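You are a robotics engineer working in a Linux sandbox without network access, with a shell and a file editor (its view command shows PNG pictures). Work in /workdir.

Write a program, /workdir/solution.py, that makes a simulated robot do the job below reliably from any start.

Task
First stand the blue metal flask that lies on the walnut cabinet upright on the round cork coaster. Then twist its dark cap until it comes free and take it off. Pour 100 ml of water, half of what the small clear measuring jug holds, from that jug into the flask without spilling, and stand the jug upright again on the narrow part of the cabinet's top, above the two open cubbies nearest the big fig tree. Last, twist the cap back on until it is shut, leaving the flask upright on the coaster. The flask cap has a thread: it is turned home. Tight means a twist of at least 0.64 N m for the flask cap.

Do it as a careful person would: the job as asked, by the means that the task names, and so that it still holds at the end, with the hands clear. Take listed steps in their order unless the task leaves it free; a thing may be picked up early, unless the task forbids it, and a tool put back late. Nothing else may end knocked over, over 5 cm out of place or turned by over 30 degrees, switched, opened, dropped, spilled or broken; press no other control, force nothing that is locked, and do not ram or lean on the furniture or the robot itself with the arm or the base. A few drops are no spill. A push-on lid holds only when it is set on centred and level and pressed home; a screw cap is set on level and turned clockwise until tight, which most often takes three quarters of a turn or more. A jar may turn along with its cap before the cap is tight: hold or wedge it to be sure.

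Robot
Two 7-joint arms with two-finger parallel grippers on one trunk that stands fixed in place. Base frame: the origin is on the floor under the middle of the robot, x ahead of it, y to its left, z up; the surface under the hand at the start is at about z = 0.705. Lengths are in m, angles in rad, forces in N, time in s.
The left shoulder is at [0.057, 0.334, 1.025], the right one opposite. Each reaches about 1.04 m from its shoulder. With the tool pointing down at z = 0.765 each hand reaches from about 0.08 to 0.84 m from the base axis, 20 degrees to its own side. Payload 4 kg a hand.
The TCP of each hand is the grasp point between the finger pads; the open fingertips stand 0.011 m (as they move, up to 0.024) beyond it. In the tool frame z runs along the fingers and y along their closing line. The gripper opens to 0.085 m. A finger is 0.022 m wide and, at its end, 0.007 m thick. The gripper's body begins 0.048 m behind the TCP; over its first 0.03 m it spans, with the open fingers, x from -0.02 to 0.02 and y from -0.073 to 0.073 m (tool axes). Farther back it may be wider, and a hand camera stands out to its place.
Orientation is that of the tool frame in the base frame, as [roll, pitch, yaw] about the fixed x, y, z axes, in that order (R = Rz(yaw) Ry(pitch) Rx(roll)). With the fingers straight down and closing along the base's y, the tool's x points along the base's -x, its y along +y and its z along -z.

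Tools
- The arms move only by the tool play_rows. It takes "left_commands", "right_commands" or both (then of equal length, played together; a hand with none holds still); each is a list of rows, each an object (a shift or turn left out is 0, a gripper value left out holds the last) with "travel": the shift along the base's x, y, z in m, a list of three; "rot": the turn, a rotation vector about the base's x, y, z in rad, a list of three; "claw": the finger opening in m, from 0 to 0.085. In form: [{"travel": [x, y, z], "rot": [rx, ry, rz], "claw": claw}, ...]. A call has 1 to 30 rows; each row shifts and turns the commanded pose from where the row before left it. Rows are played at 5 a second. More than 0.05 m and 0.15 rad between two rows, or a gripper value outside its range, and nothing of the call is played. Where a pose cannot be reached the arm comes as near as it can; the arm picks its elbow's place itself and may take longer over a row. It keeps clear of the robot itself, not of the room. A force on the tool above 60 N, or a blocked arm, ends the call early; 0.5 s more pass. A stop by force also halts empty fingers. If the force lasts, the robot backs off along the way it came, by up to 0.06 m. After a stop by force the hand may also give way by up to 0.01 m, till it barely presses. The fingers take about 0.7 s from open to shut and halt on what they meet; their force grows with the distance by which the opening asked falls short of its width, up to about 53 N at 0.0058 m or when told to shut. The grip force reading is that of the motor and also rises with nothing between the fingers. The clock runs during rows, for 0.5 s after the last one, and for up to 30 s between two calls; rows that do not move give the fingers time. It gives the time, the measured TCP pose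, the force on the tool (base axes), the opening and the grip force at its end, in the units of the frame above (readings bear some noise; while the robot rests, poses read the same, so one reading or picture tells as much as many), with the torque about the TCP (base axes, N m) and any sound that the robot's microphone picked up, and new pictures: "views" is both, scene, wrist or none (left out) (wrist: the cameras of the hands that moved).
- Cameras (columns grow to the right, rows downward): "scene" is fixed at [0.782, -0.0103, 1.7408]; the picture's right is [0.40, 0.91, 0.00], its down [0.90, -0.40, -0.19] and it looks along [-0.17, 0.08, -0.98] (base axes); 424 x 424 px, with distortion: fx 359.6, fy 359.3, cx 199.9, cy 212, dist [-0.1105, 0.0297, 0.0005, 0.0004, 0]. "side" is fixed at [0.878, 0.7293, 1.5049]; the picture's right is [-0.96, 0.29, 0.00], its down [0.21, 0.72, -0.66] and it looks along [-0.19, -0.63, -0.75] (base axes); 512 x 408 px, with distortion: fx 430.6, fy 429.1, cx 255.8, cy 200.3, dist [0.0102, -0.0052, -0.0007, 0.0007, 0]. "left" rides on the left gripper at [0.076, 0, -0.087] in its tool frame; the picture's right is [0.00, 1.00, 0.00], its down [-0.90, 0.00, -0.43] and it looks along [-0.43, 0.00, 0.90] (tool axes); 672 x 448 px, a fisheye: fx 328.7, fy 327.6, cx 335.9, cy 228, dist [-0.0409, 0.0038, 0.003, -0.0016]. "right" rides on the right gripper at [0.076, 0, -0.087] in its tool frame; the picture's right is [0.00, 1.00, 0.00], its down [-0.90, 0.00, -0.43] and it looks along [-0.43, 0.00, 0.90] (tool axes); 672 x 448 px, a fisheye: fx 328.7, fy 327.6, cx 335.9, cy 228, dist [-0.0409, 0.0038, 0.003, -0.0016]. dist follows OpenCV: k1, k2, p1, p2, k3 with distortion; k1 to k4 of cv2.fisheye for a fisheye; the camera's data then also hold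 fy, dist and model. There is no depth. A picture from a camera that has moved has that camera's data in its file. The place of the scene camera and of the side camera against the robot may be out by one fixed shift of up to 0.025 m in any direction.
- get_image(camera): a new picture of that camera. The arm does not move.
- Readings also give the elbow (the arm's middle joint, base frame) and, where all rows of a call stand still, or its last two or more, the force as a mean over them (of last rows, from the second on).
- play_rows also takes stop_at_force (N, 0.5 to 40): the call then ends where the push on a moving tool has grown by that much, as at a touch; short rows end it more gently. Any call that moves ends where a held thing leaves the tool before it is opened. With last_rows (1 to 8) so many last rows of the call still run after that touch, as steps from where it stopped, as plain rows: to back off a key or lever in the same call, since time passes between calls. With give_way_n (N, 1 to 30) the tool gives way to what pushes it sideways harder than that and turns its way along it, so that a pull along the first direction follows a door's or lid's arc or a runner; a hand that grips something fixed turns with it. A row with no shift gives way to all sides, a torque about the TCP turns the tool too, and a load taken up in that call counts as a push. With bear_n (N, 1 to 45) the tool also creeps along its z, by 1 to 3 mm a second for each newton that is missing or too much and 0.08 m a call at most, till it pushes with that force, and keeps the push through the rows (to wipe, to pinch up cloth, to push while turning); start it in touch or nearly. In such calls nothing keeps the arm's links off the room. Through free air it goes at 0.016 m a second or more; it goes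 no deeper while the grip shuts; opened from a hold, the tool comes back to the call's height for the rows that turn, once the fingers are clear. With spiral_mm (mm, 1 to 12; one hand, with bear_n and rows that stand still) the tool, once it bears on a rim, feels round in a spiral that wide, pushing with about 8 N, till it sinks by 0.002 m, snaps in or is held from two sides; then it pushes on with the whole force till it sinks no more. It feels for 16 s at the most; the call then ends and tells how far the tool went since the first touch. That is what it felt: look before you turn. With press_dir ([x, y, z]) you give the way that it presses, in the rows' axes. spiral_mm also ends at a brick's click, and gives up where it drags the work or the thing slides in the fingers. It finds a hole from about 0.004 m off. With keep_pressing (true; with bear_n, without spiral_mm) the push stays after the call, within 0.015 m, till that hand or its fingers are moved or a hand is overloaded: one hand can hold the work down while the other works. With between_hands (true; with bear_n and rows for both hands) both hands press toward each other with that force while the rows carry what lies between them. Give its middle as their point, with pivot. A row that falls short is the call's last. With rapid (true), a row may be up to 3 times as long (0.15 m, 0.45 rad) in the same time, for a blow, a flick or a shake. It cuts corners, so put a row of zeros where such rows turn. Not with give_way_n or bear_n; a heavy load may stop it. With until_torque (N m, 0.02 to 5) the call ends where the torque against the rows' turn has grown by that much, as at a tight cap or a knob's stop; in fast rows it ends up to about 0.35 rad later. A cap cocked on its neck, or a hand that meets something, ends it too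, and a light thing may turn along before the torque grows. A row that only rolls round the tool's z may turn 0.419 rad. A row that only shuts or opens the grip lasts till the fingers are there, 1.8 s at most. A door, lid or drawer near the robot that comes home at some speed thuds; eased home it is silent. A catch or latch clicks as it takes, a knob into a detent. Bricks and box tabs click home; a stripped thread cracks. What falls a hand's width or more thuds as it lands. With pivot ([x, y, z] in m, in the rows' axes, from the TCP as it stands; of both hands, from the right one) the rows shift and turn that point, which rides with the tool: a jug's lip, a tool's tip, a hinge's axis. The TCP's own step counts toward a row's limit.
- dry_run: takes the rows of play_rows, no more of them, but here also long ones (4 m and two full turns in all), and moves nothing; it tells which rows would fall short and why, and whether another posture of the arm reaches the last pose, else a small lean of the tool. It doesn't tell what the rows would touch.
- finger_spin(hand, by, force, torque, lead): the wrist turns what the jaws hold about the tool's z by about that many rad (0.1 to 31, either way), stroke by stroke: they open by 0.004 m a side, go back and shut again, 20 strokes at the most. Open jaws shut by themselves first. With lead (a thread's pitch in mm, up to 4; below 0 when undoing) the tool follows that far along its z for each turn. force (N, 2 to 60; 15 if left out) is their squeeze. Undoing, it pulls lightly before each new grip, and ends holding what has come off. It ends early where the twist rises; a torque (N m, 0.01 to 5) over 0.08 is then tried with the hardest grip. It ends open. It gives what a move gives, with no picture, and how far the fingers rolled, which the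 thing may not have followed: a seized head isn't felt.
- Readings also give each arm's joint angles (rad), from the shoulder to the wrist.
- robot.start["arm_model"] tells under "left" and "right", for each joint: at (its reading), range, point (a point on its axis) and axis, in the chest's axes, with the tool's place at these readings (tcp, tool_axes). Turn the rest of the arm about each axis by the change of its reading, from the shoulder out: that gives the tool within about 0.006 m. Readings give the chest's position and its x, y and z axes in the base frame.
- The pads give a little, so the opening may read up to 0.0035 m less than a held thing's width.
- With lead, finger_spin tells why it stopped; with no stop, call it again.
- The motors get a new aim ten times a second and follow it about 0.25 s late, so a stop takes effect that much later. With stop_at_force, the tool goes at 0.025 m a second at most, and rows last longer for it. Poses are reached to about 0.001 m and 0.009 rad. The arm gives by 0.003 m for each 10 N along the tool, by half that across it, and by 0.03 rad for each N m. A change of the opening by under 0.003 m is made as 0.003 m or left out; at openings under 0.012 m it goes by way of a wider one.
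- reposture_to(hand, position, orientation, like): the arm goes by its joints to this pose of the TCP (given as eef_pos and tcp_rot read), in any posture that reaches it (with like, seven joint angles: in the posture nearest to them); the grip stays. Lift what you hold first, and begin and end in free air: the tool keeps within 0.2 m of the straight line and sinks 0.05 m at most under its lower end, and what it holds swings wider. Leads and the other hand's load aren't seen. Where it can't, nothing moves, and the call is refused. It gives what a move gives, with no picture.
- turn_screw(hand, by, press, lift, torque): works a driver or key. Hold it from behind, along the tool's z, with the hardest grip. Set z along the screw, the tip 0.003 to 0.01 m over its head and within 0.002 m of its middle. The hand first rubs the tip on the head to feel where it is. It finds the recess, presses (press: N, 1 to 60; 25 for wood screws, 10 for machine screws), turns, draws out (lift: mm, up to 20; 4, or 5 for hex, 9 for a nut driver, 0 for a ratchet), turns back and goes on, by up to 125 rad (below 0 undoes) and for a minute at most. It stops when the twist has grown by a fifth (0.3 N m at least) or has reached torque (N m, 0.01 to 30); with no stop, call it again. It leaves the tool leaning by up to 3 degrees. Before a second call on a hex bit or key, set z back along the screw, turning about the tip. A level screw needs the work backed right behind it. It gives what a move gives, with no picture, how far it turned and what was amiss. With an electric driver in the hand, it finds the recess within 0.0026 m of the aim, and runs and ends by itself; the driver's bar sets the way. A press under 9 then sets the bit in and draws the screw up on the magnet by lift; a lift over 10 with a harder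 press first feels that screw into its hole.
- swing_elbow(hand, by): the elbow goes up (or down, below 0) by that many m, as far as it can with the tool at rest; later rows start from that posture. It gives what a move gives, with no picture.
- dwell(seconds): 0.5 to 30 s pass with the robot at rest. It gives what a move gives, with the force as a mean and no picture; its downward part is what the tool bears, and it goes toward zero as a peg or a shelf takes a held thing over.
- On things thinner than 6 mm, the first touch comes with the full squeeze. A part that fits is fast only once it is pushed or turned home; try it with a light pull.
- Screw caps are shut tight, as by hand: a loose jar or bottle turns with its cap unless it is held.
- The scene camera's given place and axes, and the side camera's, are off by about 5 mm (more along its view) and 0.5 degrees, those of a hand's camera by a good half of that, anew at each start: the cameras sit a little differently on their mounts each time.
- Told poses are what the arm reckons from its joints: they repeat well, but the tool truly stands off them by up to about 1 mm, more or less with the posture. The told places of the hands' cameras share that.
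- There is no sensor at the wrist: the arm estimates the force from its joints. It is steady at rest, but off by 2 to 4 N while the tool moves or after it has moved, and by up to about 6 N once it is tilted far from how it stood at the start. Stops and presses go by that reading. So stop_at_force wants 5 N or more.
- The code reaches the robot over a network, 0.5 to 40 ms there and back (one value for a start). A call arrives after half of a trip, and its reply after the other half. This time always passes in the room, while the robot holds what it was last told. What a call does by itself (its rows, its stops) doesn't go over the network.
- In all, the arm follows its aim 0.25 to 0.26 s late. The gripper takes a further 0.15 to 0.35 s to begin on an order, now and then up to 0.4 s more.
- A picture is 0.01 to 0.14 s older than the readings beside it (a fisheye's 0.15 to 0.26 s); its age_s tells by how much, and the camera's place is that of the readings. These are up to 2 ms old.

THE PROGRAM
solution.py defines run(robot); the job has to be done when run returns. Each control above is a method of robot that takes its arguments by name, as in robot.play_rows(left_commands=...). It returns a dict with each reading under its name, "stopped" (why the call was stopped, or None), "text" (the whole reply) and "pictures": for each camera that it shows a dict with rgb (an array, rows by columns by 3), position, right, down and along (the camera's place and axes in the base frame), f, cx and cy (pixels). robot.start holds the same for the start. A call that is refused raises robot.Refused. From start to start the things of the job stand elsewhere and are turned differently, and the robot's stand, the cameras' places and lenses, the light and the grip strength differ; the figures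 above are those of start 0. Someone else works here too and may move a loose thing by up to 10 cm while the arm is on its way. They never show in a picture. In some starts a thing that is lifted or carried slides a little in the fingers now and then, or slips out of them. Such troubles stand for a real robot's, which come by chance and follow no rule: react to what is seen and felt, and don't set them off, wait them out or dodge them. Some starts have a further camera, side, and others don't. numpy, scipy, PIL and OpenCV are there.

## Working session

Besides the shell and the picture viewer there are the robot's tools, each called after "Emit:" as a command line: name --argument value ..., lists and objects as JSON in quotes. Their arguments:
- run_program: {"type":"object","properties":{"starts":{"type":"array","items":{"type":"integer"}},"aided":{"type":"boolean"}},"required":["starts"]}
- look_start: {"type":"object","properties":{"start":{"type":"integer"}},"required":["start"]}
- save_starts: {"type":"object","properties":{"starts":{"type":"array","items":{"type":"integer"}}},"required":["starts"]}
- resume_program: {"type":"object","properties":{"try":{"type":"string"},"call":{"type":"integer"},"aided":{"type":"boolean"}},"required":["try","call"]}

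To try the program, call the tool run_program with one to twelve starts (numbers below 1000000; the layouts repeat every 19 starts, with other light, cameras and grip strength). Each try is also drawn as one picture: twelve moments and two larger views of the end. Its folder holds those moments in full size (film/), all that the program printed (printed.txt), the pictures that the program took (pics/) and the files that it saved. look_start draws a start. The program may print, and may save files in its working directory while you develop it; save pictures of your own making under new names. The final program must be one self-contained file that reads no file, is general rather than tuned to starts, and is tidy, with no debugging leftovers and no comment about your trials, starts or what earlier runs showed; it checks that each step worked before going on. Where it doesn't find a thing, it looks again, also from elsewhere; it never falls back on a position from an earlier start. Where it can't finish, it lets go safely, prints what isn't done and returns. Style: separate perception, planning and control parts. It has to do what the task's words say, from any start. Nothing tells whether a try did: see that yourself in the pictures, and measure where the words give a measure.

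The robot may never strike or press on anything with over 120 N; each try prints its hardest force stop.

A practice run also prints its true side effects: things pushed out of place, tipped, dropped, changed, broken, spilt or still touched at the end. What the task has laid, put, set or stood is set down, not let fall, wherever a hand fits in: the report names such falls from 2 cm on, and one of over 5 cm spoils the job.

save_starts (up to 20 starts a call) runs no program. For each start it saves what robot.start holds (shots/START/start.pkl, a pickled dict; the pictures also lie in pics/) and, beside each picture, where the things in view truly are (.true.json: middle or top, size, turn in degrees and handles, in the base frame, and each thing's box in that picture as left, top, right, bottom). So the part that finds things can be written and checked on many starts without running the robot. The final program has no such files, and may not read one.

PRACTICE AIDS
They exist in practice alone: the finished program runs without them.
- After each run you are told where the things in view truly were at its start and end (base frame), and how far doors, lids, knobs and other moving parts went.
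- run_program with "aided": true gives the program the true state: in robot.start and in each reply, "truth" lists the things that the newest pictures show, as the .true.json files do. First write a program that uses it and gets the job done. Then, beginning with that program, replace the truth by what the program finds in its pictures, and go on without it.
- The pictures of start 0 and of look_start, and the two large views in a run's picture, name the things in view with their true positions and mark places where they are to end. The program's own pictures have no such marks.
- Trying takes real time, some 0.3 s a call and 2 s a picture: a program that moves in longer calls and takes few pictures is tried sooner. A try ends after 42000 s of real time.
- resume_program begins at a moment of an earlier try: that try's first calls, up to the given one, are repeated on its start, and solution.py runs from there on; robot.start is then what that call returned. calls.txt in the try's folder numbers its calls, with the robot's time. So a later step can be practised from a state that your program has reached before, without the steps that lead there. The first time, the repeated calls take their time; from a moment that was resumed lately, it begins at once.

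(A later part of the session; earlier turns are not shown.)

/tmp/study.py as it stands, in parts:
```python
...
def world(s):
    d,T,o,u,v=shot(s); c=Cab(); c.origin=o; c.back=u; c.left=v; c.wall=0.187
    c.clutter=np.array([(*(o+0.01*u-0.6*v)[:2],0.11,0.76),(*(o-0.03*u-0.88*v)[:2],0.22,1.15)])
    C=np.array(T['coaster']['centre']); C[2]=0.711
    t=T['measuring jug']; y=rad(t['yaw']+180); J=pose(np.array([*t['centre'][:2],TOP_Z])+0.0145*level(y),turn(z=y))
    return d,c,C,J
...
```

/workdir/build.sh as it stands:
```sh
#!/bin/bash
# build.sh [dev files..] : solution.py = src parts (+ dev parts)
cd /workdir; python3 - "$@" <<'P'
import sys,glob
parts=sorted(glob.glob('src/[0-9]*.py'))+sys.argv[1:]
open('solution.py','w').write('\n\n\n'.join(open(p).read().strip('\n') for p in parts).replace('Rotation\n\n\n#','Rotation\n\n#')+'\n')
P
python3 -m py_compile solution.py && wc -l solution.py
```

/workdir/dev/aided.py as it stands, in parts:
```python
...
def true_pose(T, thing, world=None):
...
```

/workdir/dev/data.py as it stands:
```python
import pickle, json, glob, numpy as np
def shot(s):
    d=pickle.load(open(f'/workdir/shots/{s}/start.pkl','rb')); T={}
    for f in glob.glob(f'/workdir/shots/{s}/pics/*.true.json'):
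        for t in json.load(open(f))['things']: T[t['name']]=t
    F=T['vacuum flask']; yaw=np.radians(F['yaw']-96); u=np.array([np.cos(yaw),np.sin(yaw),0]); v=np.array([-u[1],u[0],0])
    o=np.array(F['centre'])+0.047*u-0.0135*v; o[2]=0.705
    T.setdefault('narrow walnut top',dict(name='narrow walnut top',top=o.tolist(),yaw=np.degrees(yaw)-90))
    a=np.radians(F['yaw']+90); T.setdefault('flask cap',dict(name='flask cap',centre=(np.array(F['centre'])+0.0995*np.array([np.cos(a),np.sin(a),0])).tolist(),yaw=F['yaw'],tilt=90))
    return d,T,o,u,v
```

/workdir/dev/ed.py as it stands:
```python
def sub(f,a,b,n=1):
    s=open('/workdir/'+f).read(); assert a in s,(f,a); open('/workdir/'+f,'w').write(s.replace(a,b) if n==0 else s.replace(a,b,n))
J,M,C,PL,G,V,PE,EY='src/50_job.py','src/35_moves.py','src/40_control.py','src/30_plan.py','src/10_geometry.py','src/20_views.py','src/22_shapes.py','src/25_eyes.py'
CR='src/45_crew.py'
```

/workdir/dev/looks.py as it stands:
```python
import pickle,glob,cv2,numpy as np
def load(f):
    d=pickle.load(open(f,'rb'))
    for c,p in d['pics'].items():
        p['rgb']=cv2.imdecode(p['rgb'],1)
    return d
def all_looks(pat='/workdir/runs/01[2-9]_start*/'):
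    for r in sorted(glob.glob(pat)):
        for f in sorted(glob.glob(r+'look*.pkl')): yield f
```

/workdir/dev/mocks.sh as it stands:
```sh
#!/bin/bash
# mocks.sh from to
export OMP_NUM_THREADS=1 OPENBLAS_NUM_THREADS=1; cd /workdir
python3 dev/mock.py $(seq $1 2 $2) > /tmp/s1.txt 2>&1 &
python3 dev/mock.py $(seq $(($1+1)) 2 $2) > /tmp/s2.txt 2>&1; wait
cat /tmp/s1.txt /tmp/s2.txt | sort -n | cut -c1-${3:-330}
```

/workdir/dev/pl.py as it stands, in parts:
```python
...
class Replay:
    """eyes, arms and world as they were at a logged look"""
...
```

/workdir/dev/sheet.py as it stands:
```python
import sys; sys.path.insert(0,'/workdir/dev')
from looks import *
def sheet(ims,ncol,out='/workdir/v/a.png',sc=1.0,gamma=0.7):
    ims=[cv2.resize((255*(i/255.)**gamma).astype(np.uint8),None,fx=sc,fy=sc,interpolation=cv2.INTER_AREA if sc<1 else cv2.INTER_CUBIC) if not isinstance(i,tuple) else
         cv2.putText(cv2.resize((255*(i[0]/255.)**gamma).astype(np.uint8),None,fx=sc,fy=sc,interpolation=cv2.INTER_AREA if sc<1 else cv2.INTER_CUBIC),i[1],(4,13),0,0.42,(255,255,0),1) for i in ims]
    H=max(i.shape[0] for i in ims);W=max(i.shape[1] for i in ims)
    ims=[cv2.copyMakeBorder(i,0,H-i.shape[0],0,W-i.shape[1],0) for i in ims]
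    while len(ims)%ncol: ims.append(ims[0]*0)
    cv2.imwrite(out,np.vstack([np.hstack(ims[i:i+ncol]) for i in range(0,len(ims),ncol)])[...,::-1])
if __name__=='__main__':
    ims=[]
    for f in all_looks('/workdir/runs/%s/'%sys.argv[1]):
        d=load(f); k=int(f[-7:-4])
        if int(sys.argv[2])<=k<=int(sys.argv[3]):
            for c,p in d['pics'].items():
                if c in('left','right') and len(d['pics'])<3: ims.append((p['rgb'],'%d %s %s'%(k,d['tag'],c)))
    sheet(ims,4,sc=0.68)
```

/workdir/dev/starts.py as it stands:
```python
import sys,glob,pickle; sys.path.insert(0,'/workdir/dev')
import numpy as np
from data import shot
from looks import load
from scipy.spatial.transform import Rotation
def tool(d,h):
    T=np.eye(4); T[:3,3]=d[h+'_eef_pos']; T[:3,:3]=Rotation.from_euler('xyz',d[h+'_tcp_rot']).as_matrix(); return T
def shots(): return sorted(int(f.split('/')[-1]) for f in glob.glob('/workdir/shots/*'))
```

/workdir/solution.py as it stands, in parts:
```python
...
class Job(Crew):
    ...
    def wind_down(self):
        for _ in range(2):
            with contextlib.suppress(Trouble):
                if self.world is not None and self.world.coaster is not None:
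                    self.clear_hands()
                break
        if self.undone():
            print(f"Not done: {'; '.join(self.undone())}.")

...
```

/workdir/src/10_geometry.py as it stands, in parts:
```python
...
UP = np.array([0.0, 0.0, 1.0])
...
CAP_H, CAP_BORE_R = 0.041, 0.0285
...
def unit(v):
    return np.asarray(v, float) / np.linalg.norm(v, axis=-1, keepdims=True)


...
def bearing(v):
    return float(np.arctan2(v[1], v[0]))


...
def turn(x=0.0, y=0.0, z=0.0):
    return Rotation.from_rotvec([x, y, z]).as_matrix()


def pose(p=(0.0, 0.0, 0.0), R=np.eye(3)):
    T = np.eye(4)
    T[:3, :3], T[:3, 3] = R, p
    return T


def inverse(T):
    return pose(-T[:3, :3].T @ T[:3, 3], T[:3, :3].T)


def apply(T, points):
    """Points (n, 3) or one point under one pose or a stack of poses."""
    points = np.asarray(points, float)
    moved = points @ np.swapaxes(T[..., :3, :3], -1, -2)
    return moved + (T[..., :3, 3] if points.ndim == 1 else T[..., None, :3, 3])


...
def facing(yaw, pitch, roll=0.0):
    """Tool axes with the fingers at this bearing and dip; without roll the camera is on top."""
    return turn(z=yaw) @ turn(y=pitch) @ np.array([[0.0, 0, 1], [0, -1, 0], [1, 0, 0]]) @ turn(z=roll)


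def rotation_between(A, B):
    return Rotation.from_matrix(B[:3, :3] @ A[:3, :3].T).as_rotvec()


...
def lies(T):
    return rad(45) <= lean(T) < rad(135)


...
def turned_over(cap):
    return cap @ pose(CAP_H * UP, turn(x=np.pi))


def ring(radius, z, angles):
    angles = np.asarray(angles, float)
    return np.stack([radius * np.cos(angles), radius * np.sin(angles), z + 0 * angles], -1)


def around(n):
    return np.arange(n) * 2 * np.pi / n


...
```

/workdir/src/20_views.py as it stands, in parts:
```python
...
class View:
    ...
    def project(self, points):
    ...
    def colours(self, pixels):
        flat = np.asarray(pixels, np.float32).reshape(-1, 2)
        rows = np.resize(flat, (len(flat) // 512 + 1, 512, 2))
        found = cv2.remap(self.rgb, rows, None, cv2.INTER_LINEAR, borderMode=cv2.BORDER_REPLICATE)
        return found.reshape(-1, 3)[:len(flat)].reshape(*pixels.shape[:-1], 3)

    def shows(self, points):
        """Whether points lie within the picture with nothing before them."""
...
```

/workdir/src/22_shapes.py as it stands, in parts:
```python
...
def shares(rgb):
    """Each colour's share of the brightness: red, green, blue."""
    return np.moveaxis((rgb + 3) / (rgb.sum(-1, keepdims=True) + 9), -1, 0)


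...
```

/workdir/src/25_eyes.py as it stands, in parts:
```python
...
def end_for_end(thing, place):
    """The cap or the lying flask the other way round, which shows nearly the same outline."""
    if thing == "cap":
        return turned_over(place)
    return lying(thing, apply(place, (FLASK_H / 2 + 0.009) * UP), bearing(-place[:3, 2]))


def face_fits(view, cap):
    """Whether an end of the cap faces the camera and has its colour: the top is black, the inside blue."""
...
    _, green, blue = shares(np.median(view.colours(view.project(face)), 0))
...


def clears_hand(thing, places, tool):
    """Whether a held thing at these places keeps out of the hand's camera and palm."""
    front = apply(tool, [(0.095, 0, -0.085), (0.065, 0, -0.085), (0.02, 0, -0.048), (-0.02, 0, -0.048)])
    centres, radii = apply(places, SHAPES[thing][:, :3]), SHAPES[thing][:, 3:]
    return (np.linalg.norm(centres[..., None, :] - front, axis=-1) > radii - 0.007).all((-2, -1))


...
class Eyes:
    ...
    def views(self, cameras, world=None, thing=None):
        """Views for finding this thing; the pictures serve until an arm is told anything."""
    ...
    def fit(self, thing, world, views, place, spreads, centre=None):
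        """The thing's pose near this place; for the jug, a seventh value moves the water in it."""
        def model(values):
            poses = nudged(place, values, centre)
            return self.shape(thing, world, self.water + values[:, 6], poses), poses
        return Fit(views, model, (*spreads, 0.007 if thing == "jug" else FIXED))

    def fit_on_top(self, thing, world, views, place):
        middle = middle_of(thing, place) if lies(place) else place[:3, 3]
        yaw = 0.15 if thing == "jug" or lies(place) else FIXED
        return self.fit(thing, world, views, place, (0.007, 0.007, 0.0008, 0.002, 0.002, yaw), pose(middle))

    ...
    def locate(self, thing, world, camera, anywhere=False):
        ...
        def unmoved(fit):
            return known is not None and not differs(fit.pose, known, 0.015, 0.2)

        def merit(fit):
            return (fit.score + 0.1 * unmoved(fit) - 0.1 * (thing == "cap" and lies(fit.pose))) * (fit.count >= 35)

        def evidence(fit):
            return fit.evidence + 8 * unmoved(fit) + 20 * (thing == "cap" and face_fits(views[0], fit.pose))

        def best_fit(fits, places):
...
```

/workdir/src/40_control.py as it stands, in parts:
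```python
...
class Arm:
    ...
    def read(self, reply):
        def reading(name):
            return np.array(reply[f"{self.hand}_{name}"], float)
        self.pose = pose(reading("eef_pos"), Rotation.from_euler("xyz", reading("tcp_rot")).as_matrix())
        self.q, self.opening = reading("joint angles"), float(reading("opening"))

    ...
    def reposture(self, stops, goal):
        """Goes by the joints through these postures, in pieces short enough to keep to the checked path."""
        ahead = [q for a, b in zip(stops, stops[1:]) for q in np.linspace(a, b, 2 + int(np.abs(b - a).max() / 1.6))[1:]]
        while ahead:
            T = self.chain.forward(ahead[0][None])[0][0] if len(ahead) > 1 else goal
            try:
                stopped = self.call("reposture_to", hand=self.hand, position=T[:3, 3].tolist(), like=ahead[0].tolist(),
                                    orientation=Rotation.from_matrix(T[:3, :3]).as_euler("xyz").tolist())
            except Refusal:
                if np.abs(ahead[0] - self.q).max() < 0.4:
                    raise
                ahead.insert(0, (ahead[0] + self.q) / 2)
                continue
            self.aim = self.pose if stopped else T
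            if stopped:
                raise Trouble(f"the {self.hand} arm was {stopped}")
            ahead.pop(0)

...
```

View /workdir/v/a.png

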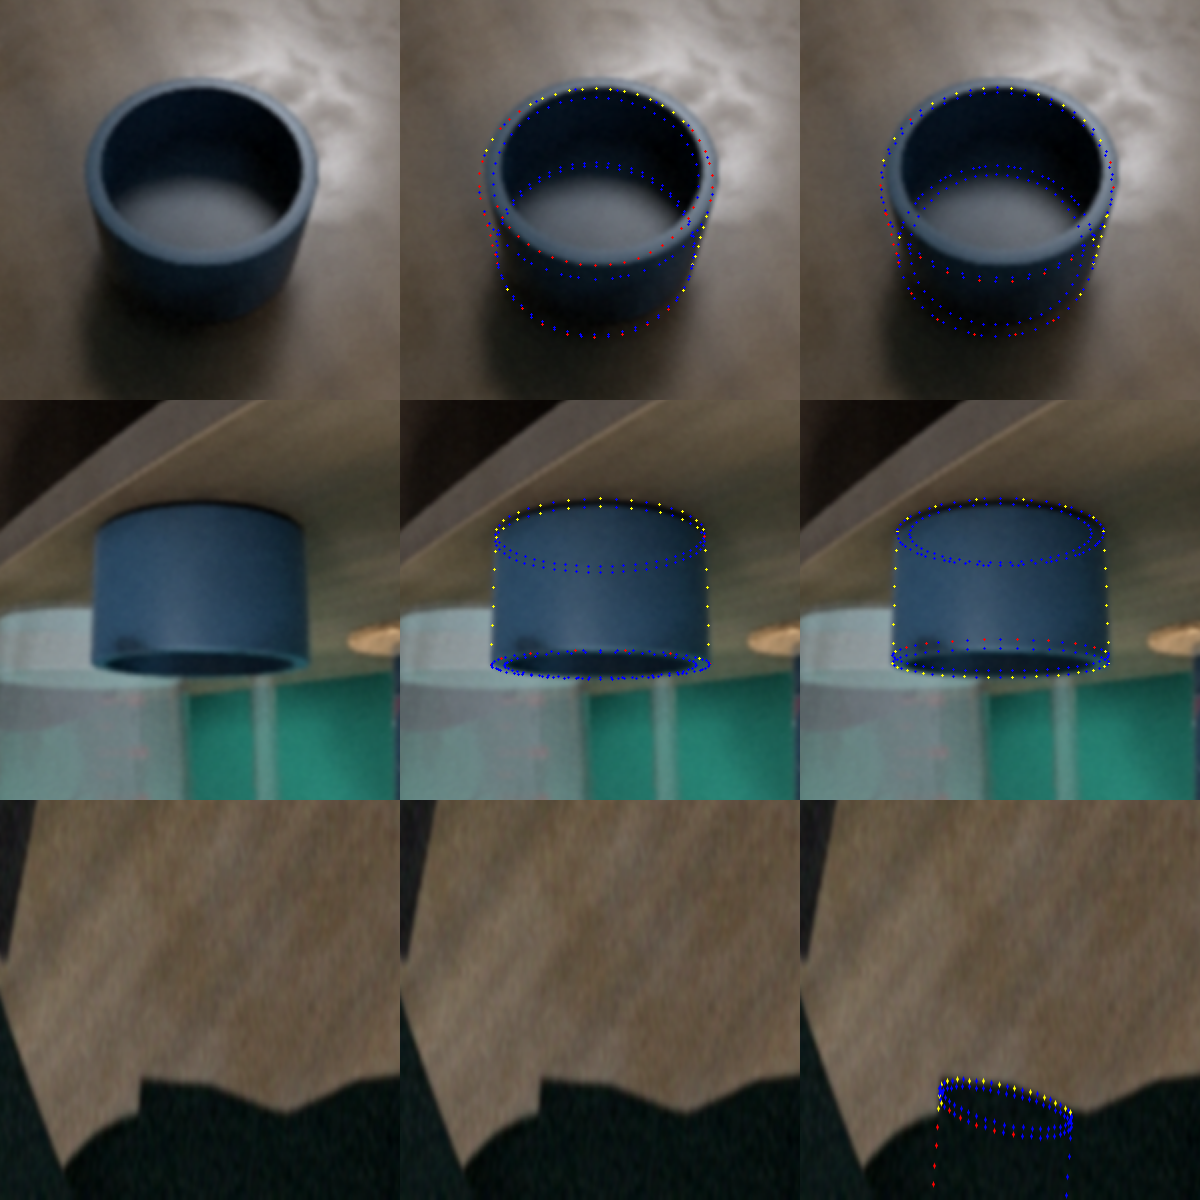

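```bash
cd /workdir; python3 - <<'E'
exec(open('dev/ed.py').read())
sub(EY,'''            return fit.evidence + 8 * unmoved(fit) + 20 * (thing == "cap" and face_fits(views[0], fit.pose))
''','''            if thing == "cap":
                return fit.evidence + 20 * unmoved(fit) + 40 * face_fits(views[0], fit.pose)
            return fit.evidence + 8 * unmoved(fit)
''')
sub(EY,'''    """Whether an end of the cap faces the camera and has its colour: the top is black, the inside blue."""
''','''    """Whether an end of the cap faces the camera and has its colour: the top is black, the inside dark blue."""
''')
sub(EY,'''    _, green, blue = shares(np.median(view.colours(view.project(face)), 0))
    return abs(height) > 0.3 and view.shows(face).all() and (blue - green < 0.055) == (height > 0)
''','''    colour = np.median(view.colours(view.project(face)), 0)
    _, green, blue = shares(colour)
    plain = abs(height) > 0.3 and view.shows(face).all() and colour.max() < 50
    return plain and (blue - green < 0.055) == (height > 0)
''')
sub(EY,'''- 0.1 * (thing == "cap" and lies(fit.pose))) * (fit.count >= 35)''','''- 0.12 * (thing == "cap" and lies(fit.pose))) * (fit.count >= 35)''')
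# orientation without the gimbal warning
sub(G,'''def rotation_between(A, B):''','''def roll_pitch_yaw(T):
    yaw = bearing(T[:3, 0])
    rest = turn(z=-yaw) @ T[:3, :3]
    return [bearing((rest[1, 1], -rest[1, 2])), bearing((rest[0, 0], -rest[2, 0])), yaw]


def rotation_between(A, B):''')
sub(C,'''orientation=Rotation.from_matrix(T[:3, :3]).as_euler("xyz").tolist())''','''orientation=roll_pitch_yaw(T))''')
E
cat > /tmp/a.py <<'E'
exec(open('/workdir/dev/pl.py').read())
w=0
Ts=[pose(R=R) for R in Rotation.random(3000,random_state=1).as_matrix()]+[pose(R=facing(y,p,r)) for y in np.linspace(-3,3,13) for p in (0,1e-9,1e-5,np.pi/2,.3) for r in (0,np.pi,1)]
for T in Ts: w=max(w,np.abs(Rotation.from_euler('xyz',roll_pitch_yaw(T)).as_matrix()-T[:3,:3]).max())
print(w,roll_pitch_yaw(Ts[0]),Rotation.from_matrix(Ts[0][:3,:3]).as_euler('xyz'))
E
python3 /tmp/a.py
export OMP_NUM_THREADS=1
(timeout 500 python3 dev/t_cap.py prior runs/025_start{19,21,22,25,26,28,29} > /tmp/c1.txt & timeout 500 python3 dev/t_cap.py prior runs/025_start{31,36} runs/024_start{42,62,68,83,84,85,86,88,92} > /tmp/c2.txt; wait); cat /tmp/c1.txt /tmp/c2.txt | wc -l;  cat /tmp/c1.txt /tmp/c2.txt | grep -E 'BAD|vis.*NONE|t(89|90) '
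```

```text
6.661338147750939e-16 [-2.079241146929689, 0.7500481162643517, -0.2658251885950671] [-2.0792  0.75   -0.2658]
141
025_start25 62 l d0.82 vis true t90 y-16 | tilt 90 yaw 75 err [ 2 -1  0] sc 0.71 n75 other -7.6 vs 37.8 5.2s 
025_start25 63 r d0.29 vis true t90 y-16 | tilt 90 yaw 73 err [ 0 -1  0] sc 0.47 n49 other 24.3 vs 13.2 0.8s 
025_start25 65 r d0.20 vis true t90 y-16 | tilt 90 yaw 73 err [ 0 -1  0] sc 0.80 n69 other 36.7 vs 42.4 0.1s 
025_start28 40 l d0.40 hid true t90 y98 | NONE 1.7s 
025_start28 41 r d0.58 vis true t90 y98 | tilt 90 yaw 3 err [3 1 0] sc 0.71 n71 other 29.2 vs 36.0 1.1s 
025_start28 42 l d0.30 vis true t90 y98 | tilt 90 yaw 9 err [-1  2  0] sc 0.55 n71 other 15.4 vs 23.0 0.8s 
025_start28 44 l d0.20 vis true t90 y98 | tilt 90 yaw 8 err [0 1 0] sc 0.52 n71 other 12.8 vs 21.1 0.9s 
025_start28 47 r d0.30 vis true t180 y-169 | tilt 0 yaw 0 err [1 0 0] sc 0.51 n73 other 34.2 vs 20.6 0.1s BAD
025_start31 43 l d0.67 vis true t180 y123 | tilt 0 yaw 0 err [  3 -15   0] sc 0.47 n38 other 9.6 vs 11.0 3.0s BAD
025_start31 83 l d0.20 vis true t180 y123 | NONE 1.0s 
```

```bash
cd /workdir; cat > /tmp/a.py <<'E'
exec(open('/workdir/dev/pl.py').read())
for run,k in (('025_start28',47),('025_start31',43),('025_start31',92)):
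    r=Replay('runs/'+run,k); v=r.eyes.views([r.cam],r.world,'cap')[0]
    P=true_pose(r.T,'cap')
    for Q in (P,turned_over(P)):
        f=r.eyes.fit_on_top('cap',r.world,[v],Q); cap=f.pose
        height = unit(apply(inverse(cap), v.place[:3, 3]) - CAP_H / 2 * UP)[2]
        face = apply(cap, ring(0.015, CAP_H * (height > 0), around(12)))
        colour = np.median(v.colours(v.project(face)), 0); s=shares(colour)
        print(run,k,round(f.evidence,1),round(height,2),colour,s[2]-s[1],v.shows(face).all(),face_fits(v,cap), r.world.cap is not None and r.world.cap[2,2])
E
OMP_NUM_THREADS=1 python3 /tmp/a.py
```

```text
025_start28 47 34.1 -0.9 [3.858  8.2007 9.1851] 0.0325498 True False -1.0
025_start28 47 20.6 0.9 [3.8163 8.2305 9.2775] 0.03452611 True True -1.0
025_start31 43 10.7 -0.5 [1.0736 2.1887 3.7941] 0.099986315 False False False
025_start31 43 11.1 0.49 [0.9767 2.4618 4.0997] 0.09903246 False False False
025_start31 92 15.5 -0.23 [10.1614 20.1927 26.1083] 0.090366066 True False -1.0
025_start31 92 28.8 0.23 [ 9.6799 18.8946 25.4983] 0.104699224 True False -1.0
```

```bash
cd /workdir; python3 - <<'E'
exec(open('dev/ed.py').read())
s=open(EY).read()
a=s.index('def face_fits'); b=s.index('def clears_hand')
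s=s[:a]+'''def right_way_round(view, cap):
    """Whether the cap's end that faces the camera has its colour, black or dark blue; None if seen edge on."""
    height = unit(apply(inverse(cap), view.place[:3, 3]) - CAP_H / 2 * UP)[2]
    if abs(height) < 0.3:
        return None
    face = apply(cap, ring(0.015, CAP_H * (height > 0), around(12)))
    colour = np.median(view.colours(view.project(face)), 0)
    _, green, blue = shares(colour)
    return view.shows(face).all() and colour.max() < 50 and (blue - green < 0.02 if height > 0 else blue - green > 0.06)


'''+s[b:]
open(EY,'w').write(s)
sub(EY,'''            if thing == "cap":
                return fit.evidence + 20 * unmoved(fit) + 40 * face_fits(views[0], fit.pose)
            return fit.evidence + 8 * unmoved(fit)
''','''            confirmed = thing == "cap" and right_way_round(views[0], fit.pose)
            return fit.evidence + 8 * unmoved(fit) + 20 * (unmoved(fit) if confirmed is None else confirmed)
''')
E
export OMP_NUM_THREADS=1
(timeout 500 python3 dev/t_cap.py prior runs/025_start{19,21,22,25,26,28,29} > /tmp/c1.txt & timeout 500 python3 dev/t_cap.py prior runs/025_start{31,36} runs/024_start{42,62,68,83,84,85,86,88,92} > /tmp/c2.txt; wait); cat /tmp/c1.txt /tmp/c2.txt | wc -l;  cat /tmp/c1.txt /tmp/c2.txt | grep -E 'BAD|vis.*NONE|t(89|90) '
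```

```text
141
025_start25 62 l d0.82 vis true t90 y-16 | tilt 90 yaw 75 err [ 2 -1  0] sc 0.71 n75 other -7.6 vs 37.8 5.1s 
025_start25 63 r d0.29 vis true t90 y-16 | tilt 90 yaw 73 err [ 0 -1  0] sc 0.47 n49 other 24.3 vs 13.2 0.7s 
025_start25 65 r d0.20 vis true t90 y-16 | tilt 90 yaw 73 err [ 0 -1  0] sc 0.80 n69 other 36.7 vs 42.4 0.1s 
025_start28 40 l d0.40 hid true t90 y98 | NONE 1.6s 
025_start28 41 r d0.58 vis true t90 y98 | tilt 90 yaw 3 err [3 1 0] sc 0.71 n71 other 29.2 vs 36.0 1.0s 
025_start28 42 l d0.30 vis true t90 y98 | tilt 90 yaw 9 err [-1  2  0] sc 0.55 n71 other 15.4 vs 23.0 0.7s 
025_start28 44 l d0.20 vis true t90 y98 | tilt 90 yaw 8 err [0 1 0] sc 0.52 n71 other 12.8 vs 21.1 0.9s 
025_start31 43 l d0.67 vis true t180 y123 | tilt 0 yaw 0 err [  3 -15   0] sc 0.47 n38 other 9.6 vs 11.0 2.9s BAD
025_start31 83 l d0.20 vis true t180 y123 | NONE 1.0s 
```

```bash
cd /workdir; export OMP_NUM_THREADS=1
(timeout 560 python3 dev/t_cap.py none runs/025_start{19,21,22,25,26,28,29} > /tmp/c1.txt & timeout 560 python3 dev/t_cap.py none runs/025_start{31,36} runs/024_start{42,62,68,83,84,85} > /tmp/c2.txt; wait); cat /tmp/c1.txt /tmp/c2.txt | wc -l;  cat /tmp/c1.txt /tmp/c2.txt | grep -E 'BAD|vis.*NONE|t(89|90) '
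```

```text
129
025_start25 62 l d0.82 vis true t90 y-16 | tilt 90 yaw 75 err [ 2 -1  0] sc 0.71 n75 other -7.6 vs 37.8 5.6s 
025_start25 63 r d0.29 vis true t90 y-16 | NONE 1.7s 
025_start25 65 r d0.20 vis true t90 y-16 | tilt 90 yaw 73 err [ 0 -1  0] sc 0.80 n69 other 36.7 vs 42.5 2.0s 
025_start26 60 s d1.05 vis true t0 y147 | tilt 0 yaw 0 err [  4 -16   0] sc 0.48 n75 other -2.4 vs 18.1 4.3s BAD
025_start28 40 l d0.40 hid true t90 y98 | NONE 1.9s 
025_start28 41 r d0.58 vis true t90 y98 | tilt 90 yaw 3 err [3 1 0] sc 0.71 n71 other 29.2 vs 36.0 1.3s 
025_start28 42 l d0.30 vis true t90 y98 | NONE 0.9s 
025_start28 44 l d0.20 vis true t90 y98 | NONE 1.0s 
025_start28 49 l d0.13 vis true t180 y-169 | NONE 6.5s 
025_start29 44 l d0.20 vis true t180 y-25 | tilt 0 yaw 0 err [ 1 -1  0] sc 0.57 n75 other 19.7 vs 25.6 5.6s BAD
025_start31 43 l d0.67 vis true t180 y123 | tilt 0 yaw 0 err [  3 -15   0] sc 0.47 n38 other 9.6 vs 11.0 3.1s BAD
025_start31 83 l d0.20 vis true t180 y123 | NONE 1.1s 
025_start31 92 l d0.20 vis true t180 y-178 | tilt 0 yaw 0 err [0 0 0] sc 0.61 n75 other 15.5 vs 29.0 6.3s BAD
025_start31 112 s d1.23 vis true t0 y-139 | NONE 3.1s 
025_start36 43 l d0.20 vis true t180 y-53 | tilt 0 yaw 0 err [1 0 0] sc 0.55 n75 other 21.2 vs 24.0 3.4s BAD
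```

```bash
cd /workdir; python3 - <<'E'
exec(open('dev/ed.py').read())
sub(J,'''        for _ in range(2):
            with contextlib.suppress(Trouble):
                if self.world is not None''','''        for _ in range(2):
            with contextlib.suppress(Exception):
                if self.world is not None''')
E
./build.sh; awk 'length>120{print FILENAME": "FNR}' solution.py; grep -nE 'open\(|pickle|truth|TODO|debug|start [0-9]' solution.py; python3 -m pyflakes solution.py 2>&1 | head; LIMIT=250 dev/mocks.sh 0 18 200
```

```text
2476 solution.py
python3.13: No module named pyflakes
0  jug 0.05 -0.15 sim 378 real 33 repo 13 meaN shaN star oper pour pour shur Nonr  []
1  jug -0.10 0.05 sim 432 real 22 repo 12 meaN shaN star oper pour pour shur Nonr  []
2  jug 0.00 0.00 sim 373 real 29 repo 11 meaN shaN star oper pour shur Nonr  []
3  jug -0.10 0.20 sim 558 real 44 repo 21 meaN shaN star oper pour pour shur shar shur Nonr  ['Trouble: the left hand did not get where it should.']
4  jug -0.05 0.00 sim 423 real 26 repo 12 meaN shaN star oper pour shur Nonr  []
5  jug -0.05 0.05 sim 341 real 18 repo 7 meaN shaN star oper pour shur Nonr  []
6  jug 0.00 0.10 sim 528 real 21 repo 10 meaN shaN stal stal opel poul poul shul Nonl  []
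7  jug -0.05 -0.00 sim 377 real 28 repo 9 meaN shaN star oper pour pour shur Nonr  []
8  jug 0.05 0.00 sim 432 real 38 repo 16 meaN shaN star oper pour pour shur shar shur Nonr  ['Trouble: the right hand finds no way to the flask.']
9  jug -0.05 0.05 sim 489 real 17 repo 17 meaN shaN star oper pour pour shur Nonr  []
10  jug 0.00 0.05 sim 501 real 14 repo 10 meaN shaN star oper pour pour shur Nonr  []
11  jug -0.10 0.00 sim 364 real 19 repo 15 meaN shaN star oper pour pour shur Nonr  []
12  jug -0.00 0.10 sim 462 real 49 repo 8 meaN shaN stal opel poul shul Nonl  []
13  jug 0.05 -0.20 sim 338 real 22 repo 8 meaN shaN star oper pour pour shur Nonr  []
14  jug 0.05 -0.20 sim 342 real 28 repo 8 meaN shaN star oper pour pour shur Nonr  []
15  jug 0.05 -0.05 sim 382 real 27 repo 14 meaN shaN star oper pour pour shur Nonr  []
16  jug 0.05 -0.15 sim 312 real 27 repo 7 meaN shaN star oper pour shur Nonr  []
17  jug -0.10 0.00 sim 366 real 20 repo 15 meaN shaN star oper pour pour shur Nonr  []
18  jug 0.05 -0.20 sim 327 real 23 repo 7 meaN shaN star oper pour shur Nonr  []
```

```bash
cd /workdir; python3 - <<'E'
import ast,re,collections
s=open('solution.py').read(); t=ast.parse(s)
words=collections.Counter(re.findall(r'[A-Za-z_]\w*',s))
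for n in ast.walk(t):
    if isinstance(n,(ast.FunctionDef,ast.ClassDef)) and words[n.name]<2: print('unused def',n.name)
    if isinstance(n,ast.Name) and isinstance(n.ctx,ast.Store) and words[n.id]<2: print('unused name',n.id,n.lineno)
    if isinstance(n,ast.Attribute) and isinstance(n.ctx,ast.Store) and words[n.attr]<2: print('unused attr',n.attr,n.lineno)
E
md5sum solution.py; cp solution.py dev/final_A.py
```

```text
1f16ebe88037dc42dead112679e14fb6  solution.py
```

Emit:
run_program --starts '[1007,1008,1009,1010,1011,1012,1013,1014,1015,1016,1017,1018]'

```text
start 1007: the program ran to its end; ended at 580 s after 291 calls; force stops 0; side effects: none; picture: runs/026_start1007/film.png
truly, at the start (base frame, m): vacuum flask middle [0.763, 0.182, 0.738], turned 96.0 degrees; coaster middle [0.683, 0.012, 0.708], turned -175.0 degrees; measuring jug middle [0.743, -0.153, 0.777], turned 179.0 degrees; narrow walnut top top [0.81, 0.168, 0.705], turned -90.0 degrees; flask cap middle [0.664, 0.172, 0.738], turned 96.0 degrees
truly, at the end (base frame, m): vacuum flask middle [0.68, 0.011, 0.812], turned -105.0 degrees; coaster middle [0.688, 0.011, 0.708], turned -177.0 degrees; measuring jug middle [0.864, 0.004, 0.777], turned -65.0 degrees; narrow walnut top top [0.81, 0.168, 0.705], turned -90.0 degrees; flask cap middle [0.68, 0.011, 0.912], turned -103.0 degrees; dark cloth middle [0.804, -0.403, 0.721], its own corners [[0.783, -0.383, 0.706], [0.733, -0.44, 0.721], [0.861, -0.51, 0.706], [0.863, -0.363, 0.706]], 37% lying open

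start 1008: the program ran to its end; ended at 517 s after 290 calls; force stops 0; side effects: none; picture: runs/026_start1008/film.png
truly, at the start (base frame, m): vacuum flask middle [0.863, 0.082, 0.738], turned 96.0 degrees; coaster middle [0.844, -0.075, 0.708], turned 179.0 degrees; measuring jug middle [0.822, -0.241, 0.777], turned -17.0 degrees; narrow walnut top top [0.91, 0.069, 0.705], turned -90.0 degrees; flask cap middle [0.764, 0.073, 0.738], turned 96.0 degrees
truly, at the end (base frame, m): vacuum flask middle [0.845, -0.074, 0.812], turned -120.0 degrees; coaster middle [0.846, -0.076, 0.708], turned 179.0 degrees; measuring jug middle [0.81, 0.103, 0.777], turned -90.0 degrees; narrow walnut top top [0.91, 0.069, 0.705], turned -90.0 degrees; flask cap middle [0.845, -0.074, 0.912], turned -45.0 degrees; dark cloth middle [0.904, -0.503, 0.721], its own corners [[0.884, -0.483, 0.706], [0.833, -0.54, 0.721], [0.961, -0.61, 0.706], [0.963, -0.463, 0.706]], 37% lying open

start 1009: the program ran to its end; ended at 542 s after 286 calls; force stops 0; side effects: none; picture: runs/026_start1009/film.png
truly, at the start (base frame, m): vacuum flask middle [0.863, 0.132, 0.738], turned 96.0 degrees; coaster middle [0.775, -0.007, 0.708], turned -19.0 degrees; measuring jug middle [0.975, -0.073, 0.777], turned 116.0 degrees; narrow walnut top top [0.91, 0.119, 0.705], turned -90.0 degrees
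truly, at the end (base frame, m): vacuum flask middle [0.777, -0.009, 0.812], turned -109.0 degrees; coaster middle [0.777, -0.007, 0.708], turned -19.0 degrees; measuring jug middle [0.907, 0.132, 0.777], turned 119.0 degrees; narrow walnut top top [0.91, 0.119, 0.705], turned -90.0 degrees; flask cap middle [0.777, -0.009, 0.912], turned -56.0 degrees; dark cloth middle [0.904, -0.453, 0.721], its own corners [[0.884, -0.433, 0.706], [0.833, -0.49, 0.721], [0.961, -0.56, 0.706], [0.963, -0.413, 0.706]], 37% lying open

start 1010: the program ran to its end; ended at 748 s after 441 calls; force stops 0; side effects: measuring jug tipped; spilled 199 ml or g; something was spilt; picture: runs/026_start1010/film.png
truly, at the start (base frame, m): vacuum flask middle [0.763, 0.082, 0.738], turned 96.0 degrees; coaster middle [0.699, -0.226, 0.708], turned -157.0 degrees; measuring jug middle [0.901, -0.113, 0.777], turned 159.0 degrees; narrow walnut top top [0.81, 0.068, 0.705], turned -90.0 degrees; flask cap middle [0.664, 0.072, 0.738], turned 96.0 degrees
truly, at the end (base frame, m): vacuum flask middle [0.699, -0.227, 0.812], turned -119.0 degrees; coaster middle [0.699, -0.226, 0.708], turned -157.0 degrees; measuring jug middle [-0.015, -0.456, 0.048], turned 165.0 degrees; narrow walnut top top [0.81, 0.068, 0.705], turned -90.0 degrees; flask cap middle [0.762, 0.116, 0.725], turned -7.0 degrees; dark cloth middle [0.804, -0.503, 0.721], its own corners [[0.783, -0.483, 0.706], [0.733, -0.54, 0.721], [0.861, -0.61, 0.706], [0.863, -0.463, 0.706]], 37% lying open; pothos in a red pot middle [0.762, -0.762, 0.884], turned -90.0 degrees
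truly, parts that move: first walnut drawer slides from 0 (shut) to 270 (open) mm: 0 at the start, 0 to 0 on the way, -0 at the end
Trouble: the right hand did not get where it should.
Trouble: the right hand did not get where it should.
Trouble: the right hand did not get where it should.
Trouble: the right hand did not get where it should.
Trouble: the right hand did not get where it should.
Trouble: the right hand did not get where it should.
Trouble: the right hand did not get where it should.
Trouble: the right hand did not get where it should.
Trouble: the jug is not to be seen.
Trouble: the jug is not to be seen.
Trouble: the jug is not to be seen.
Trouble: the jug is not to be seen.
Not done: pour 100 ml into it; stand the jug on the narrow top; shut the flask again.

start 1011: the program ran to its end; ended at 577 s after 295 calls; force stops 0; side effects: none; picture: runs/026_start1011/film.png
truly, at the start (base frame, m): vacuum flask middle [0.813, 0.132, 0.738], turned 96.0 degrees; coaster middle [0.798, -0.176, 0.708], turned -13.0 degrees; measuring jug middle [0.964, -0.107, 0.777], turned 176.0 degrees; narrow walnut top top [0.86, 0.118, 0.705], turned -90.0 degrees; flask cap middle [0.714, 0.122, 0.738], turned 96.0 degrees
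truly, at the end (base frame, m): vacuum flask middle [0.792, -0.18, 0.812], turned -113.0 degrees; coaster middle [0.798, -0.175, 0.708], turned -12.0 degrees; measuring jug middle [0.815, 0.108, 0.777], turned -58.0 degrees; narrow walnut top top [0.86, 0.118, 0.705], turned -90.0 degrees; flask cap middle [0.792, -0.18, 0.912], turned -1.0 degrees; dark cloth middle [0.854, -0.453, 0.721], its own corners [[0.833, -0.433, 0.706], [0.783, -0.49, 0.721], [0.911, -0.56, 0.706], [0.913, -0.413, 0.706]], 37% lying open; pothos in a red pot middle [0.812, -0.712, 0.884], turned -90.0 degrees; plant saucer middle [0.825, -0.71, 0.714], turned -90.0 degrees

start 1012: the program ran to its end; ended at 1796 s after 755 calls; force stops 0; side effects: flask/cap on the floor; picture: runs/026_start1012/film.png
truly, at the start (base frame, m): vacuum flask middle [0.813, 0.182, 0.738], turned 96.0 degrees; coaster middle [0.864, 0.033, 0.708], turned 110.0 degrees; measuring jug middle [0.803, -0.155, 0.777], turned 75.0 degrees; narrow walnut top top [0.86, 0.168, 0.705], turned -90.0 degrees; flask cap middle [0.714, 0.172, 0.738], turned 96.0 degrees
truly, at the end (base frame, m): vacuum flask middle [0.863, 0.033, 0.812], turned -102.0 degrees; coaster middle [0.865, 0.033, 0.708], turned 110.0 degrees; measuring jug middle [0.803, -0.155, 0.777], turned 75.0 degrees; narrow walnut top top [0.86, 0.168, 0.705], turned -90.0 degrees; dark cloth middle [0.854, -0.403, 0.721], its own corners [[0.833, -0.383, 0.706], [0.783, -0.44, 0.721], [0.911, -0.51, 0.706], [0.913, -0.363, 0.706]], 37% lying open
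Trouble: the cap slipped out of the left hand.
Trouble: the cap is not to be seen.
Trouble: the cap is not to be seen.
Trouble: the cap is not to be seen.
Trouble: the cap is not to be seen.
Trouble: the cap is not to be seen.
Trouble: the cap is not to be seen.
Trouble: the cap is not to be seen.
Trouble: the cap is not to be seen.
Trouble: the cap is not to be seen.
Trouble: the cap is not to be seen.
Trouble: the cap is not to be seen.
Not done: pour 100 ml into it; stand the jug on the narrow top; shut the flask again.

start 1013: the program ran to its end; ended at 687 s after 391 calls; force stops 0; side effects: none; picture: runs/026_start1013/film.png
truly, at the start (base frame, m): vacuum flask middle [0.863, 0.132, 0.738], turned 96.0 degrees; coaster middle [0.971, -0.07, 0.708], turned -99.0 degrees; measuring jug middle [0.813, -0.185, 0.777], turned -89.0 degrees; narrow walnut top top [0.91, 0.118, 0.705], turned -90.0 degrees; flask cap middle [0.764, 0.122, 0.738], turned 96.0 degrees
truly, at the end (base frame, m): vacuum flask middle [0.966, -0.068, 0.812], turned -127.0 degrees; coaster middle [0.972, -0.068, 0.708], turned -99.0 degrees; measuring jug middle [0.91, 0.201, 0.777], turned -95.0 degrees; narrow walnut top top [0.91, 0.118, 0.705], turned -90.0 degrees; flask cap middle [0.966, -0.068, 0.912], turned -123.0 degrees; dark cloth middle [0.904, -0.453, 0.721], its own corners [[0.883, -0.433, 0.706], [0.833, -0.49, 0.721], [0.961, -0.56, 0.706], [0.963, -0.413, 0.706]], 37% lying open

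start 1014: the program ran to its end; ended at 542 s after 266 calls; force stops 0; side effects: none; picture: runs/026_start1014/film.png
truly, at the start (base frame, m): vacuum flask middle [0.813, 0.182, 0.738], turned 96.0 degrees; coaster middle [0.749, 0.016, 0.708], turned 96.0 degrees; measuring jug middle [0.903, -0.149, 0.777], turned 71.0 degrees; narrow walnut top top [0.86, 0.168, 0.705], turned -90.0 degrees; flask cap middle [0.714, 0.172, 0.738], turned 96.0 degrees
truly, at the end (base frame, m): vacuum flask middle [0.752, 0.014, 0.812], turned -111.0 degrees; coaster middle [0.75, 0.015, 0.708], turned 97.0 degrees; measuring jug middle [0.809, 0.182, 0.777], turned 123.0 degrees; narrow walnut top top [0.86, 0.168, 0.705], turned -90.0 degrees; flask cap middle [0.752, 0.014, 0.912], turned 6.0 degrees; dark cloth middle [0.854, -0.403, 0.721], its own corners [[0.833, -0.383, 0.706], [0.783, -0.44, 0.721], [0.911, -0.51, 0.706], [0.913, -0.363, 0.706]], 37% lying open

start 1015: the program ran to its end; ended at 509 s after 263 calls; force stops 0; side effects: none; picture: runs/026_start1015/film.png
truly, at the start (base frame, m): vacuum flask middle [0.763, 0.182, 0.738], turned 96.0 degrees; coaster middle [0.742, -0.064, 0.708], turned 118.0 degrees; measuring jug middle [0.928, -0.123, 0.777], turned 52.0 degrees; narrow walnut top top [0.81, 0.168, 0.705], turned -90.0 degrees; flask cap middle [0.664, 0.172, 0.738], turned 96.0 degrees
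truly, at the end (base frame, m): vacuum flask middle [0.741, -0.066, 0.812], turned -115.0 degrees; coaster middle [0.744, -0.064, 0.708], turned 119.0 degrees; measuring jug middle [0.796, 0.129, 0.777], turned 136.0 degrees; narrow walnut top top [0.81, 0.168, 0.705], turned -90.0 degrees; flask cap middle [0.741, -0.066, 0.912], turned -75.0 degrees; dark cloth middle [0.804, -0.403, 0.721], its own corners [[0.783, -0.383, 0.706], [0.733, -0.44, 0.721], [0.861, -0.51, 0.706], [0.863, -0.363, 0.706]], 37% lying open

start 1016: the program ran to its end; ended at 635 s after 361 calls; force stops 0; side effects: none; picture: runs/026_start1016/film.png
truly, at the start (base frame, m): vacuum flask middle [0.813, 0.082, 0.738], turned 96.0 degrees; coaster middle [0.916, -0.034, 0.708], turned 85.0 degrees; measuring jug middle [0.854, -0.18, 0.777], turned 13.0 degrees; narrow walnut top top [0.86, 0.068, 0.705], turned -90.0 degrees; flask cap middle [0.714, 0.072, 0.738], turned 96.0 degrees
truly, at the end (base frame, m): vacuum flask middle [0.913, -0.034, 0.812], turned -112.0 degrees; coaster middle [0.916, -0.033, 0.708], turned 85.0 degrees; measuring jug middle [0.808, 0.102, 0.777], turned -91.0 degrees; narrow walnut top top [0.86, 0.068, 0.705], turned -90.0 degrees; flask cap middle [0.913, -0.034, 0.912], turned -31.0 degrees; dark cloth middle [0.854, -0.503, 0.721], its own corners [[0.833, -0.483, 0.706], [0.783, -0.54, 0.721], [0.911, -0.61, 0.706], [0.913, -0.463, 0.706]], 37% lying open

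start 1017: the program ran to its end; ended at 671 s after 404 calls; force stops 0; side effects: none; picture: runs/026_start1017/film.png
truly, at the start (base frame, m): vacuum flask middle [0.813, 0.132, 0.738], turned 96.0 degrees; coaster middle [0.957, -0.002, 0.708], turned 113.0 degrees; measuring jug middle [0.892, -0.175, 0.777], turned 21.0 degrees; narrow walnut top top [0.86, 0.118, 0.705], turned -90.0 degrees; flask cap middle [0.714, 0.122, 0.738], turned 96.0 degrees
truly, at the end (base frame, m): vacuum flask middle [0.951, 0.0, 0.812], turned -101.0 degrees; coaster middle [0.958, -0.002, 0.708], turned 113.0 degrees; measuring jug middle [0.817, 0.156, 0.777], turned -56.0 degrees; narrow walnut top top [0.86, 0.118, 0.705], turned -90.0 degrees; flask cap middle [0.951, 0.0, 0.912], turned -24.0 degrees; dark cloth middle [0.854, -0.453, 0.721], its own corners [[0.833, -0.433, 0.706], [0.783, -0.49, 0.721], [0.911, -0.56, 0.706], [0.913, -0.413, 0.706]], 37% lying open
Trouble: the right hand finds no way to the narrow top.

start 1018: the program ran to its end; ended at 517 s after 263 calls; force stops 0; side effects: none; picture: runs/026_start1018/film.png
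truly, at the start (base frame, m): vacuum flask middle [0.763, 0.182, 0.738], turned 96.0 degrees; coaster middle [0.838, 0.059, 0.708], turned -8.0 degrees; measuring jug middle [0.798, -0.085, 0.777], turned -172.0 degrees; narrow walnut top top [0.81, 0.168, 0.705], turned -90.0 degrees; flask cap middle [0.664, 0.172, 0.738], turned 96.0 degrees
truly, at the end (base frame, m): vacuum flask middle [0.834, 0.058, 0.812], turned -118.0 degrees; coaster middle [0.839, 0.06, 0.708], turned -7.0 degrees; measuring jug middle [0.759, 0.204, 0.777], turned -96.0 degrees; narrow walnut top top [0.81, 0.168, 0.705], turned -90.0 degrees; flask cap middle [0.834, 0.058, 0.912], turned 31.0 degrees; dark cloth middle [0.804, -0.403, 0.721], its own corners [[0.783, -0.383, 0.706], [0.733, -0.44, 0.721], [0.861, -0.51, 0.706], [0.863, -0.363, 0.706]], 37% lying open
```

```bash
cd /workdir
ls runs/026_start1010 runs/026_start1010/film; ls runs/026_start1010/pics | wc -l; head -c 1500 runs/026_start1010/calls.txt; wc runs/026_start1010/calls.txt
```

```text
runs/026_start1010:
calls.txt
film
film.png
pics
printed.txt
solution.py

runs/026_start1010/film:
00_0s.png
01_70s.png
02_156s.png
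03_291s.png
04_500s.png
05_551s.png
06_579s.png
07_629s.png
08_670s.png
09_704s.png
10_722s.png
11_748s.png
280
1 7.7 s play_rows
2 8.8 s dwell
3 8.8 s get_image
4 11.5 s play_rows
5 12.6 s dwell
6 12.6 s get_image
7 12.8 s get_image
8 12.8 s get_image
9 18.3 s play_rows
10 19.3 s dwell
11 19.3 s get_image
12 26.3 s play_rows
13 30.2 s play_rows
14 31.1 s play_rows
15 32.1 s dwell
16 32.1 s get_image
17 32.3 s get_image
18 38.7 s play_rows
19 44.4 s reposture_to
20 49.1 s reposture_to
21 53.7 s reposture_to
22 54.7 s dwell
23 54.7 s get_image
24 57.3 s play_rows
25 59.1 s play_rows
26 66.0 s play_rows
27 69.4 s play_rows
28 70.4 s dwell
29 70.5 s get_image
30 70.6 s get_image
31 70.6 s get_image
32 72.4 s play_rows
33 73.4 s dwell
34 73.4 s get_image
35 75.8 s play_rows
36 79.2 s play_rows
37 80.2 s dwell
38 80.2 s get_image
39 82.2 s play_rows
40 84.8 s play_rows
41 85.8 s dwell
42 85.8 s get_image
43 85.9 s get_image
44 88.7 s play_rows
45 93.1 s play_rows
46 98.0 s reposture_to
47 102.9 s reposture_to
48 104.8 s play_rows
49 105.8 s dwell
50 105.8 s get_image
51 108.4 s play_rows
52 110.2 s play_rows
53 117.2 s reposture_to
54 118.3 s dwell
55 118.3 s get_image
56 121.4 s play_rows
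57 123.2 s play_rows
58 124.5 s play_rows
59 125.7 s play_rows
60 127.0 s play_rows
61 128.8 s play_rows
62 130.1 s play_rows
63 131.4 s play_rows
64 132.9 s play_rows
65 134.7 s play_rows
66 136.0 s play_rows
67 137.2 s play_rows
68 138.5 s play_rows
69 140.5 s play_rows
70 141.8 s play_rows
71 143.1 s play_rows
72 145.2 s play_rows
73 147.0 s play_rows
74 148.3 s play_rows
75 149.8 s play_rows
76 151.2  441 1764 9294 runs/026_start1010/calls.txt
```

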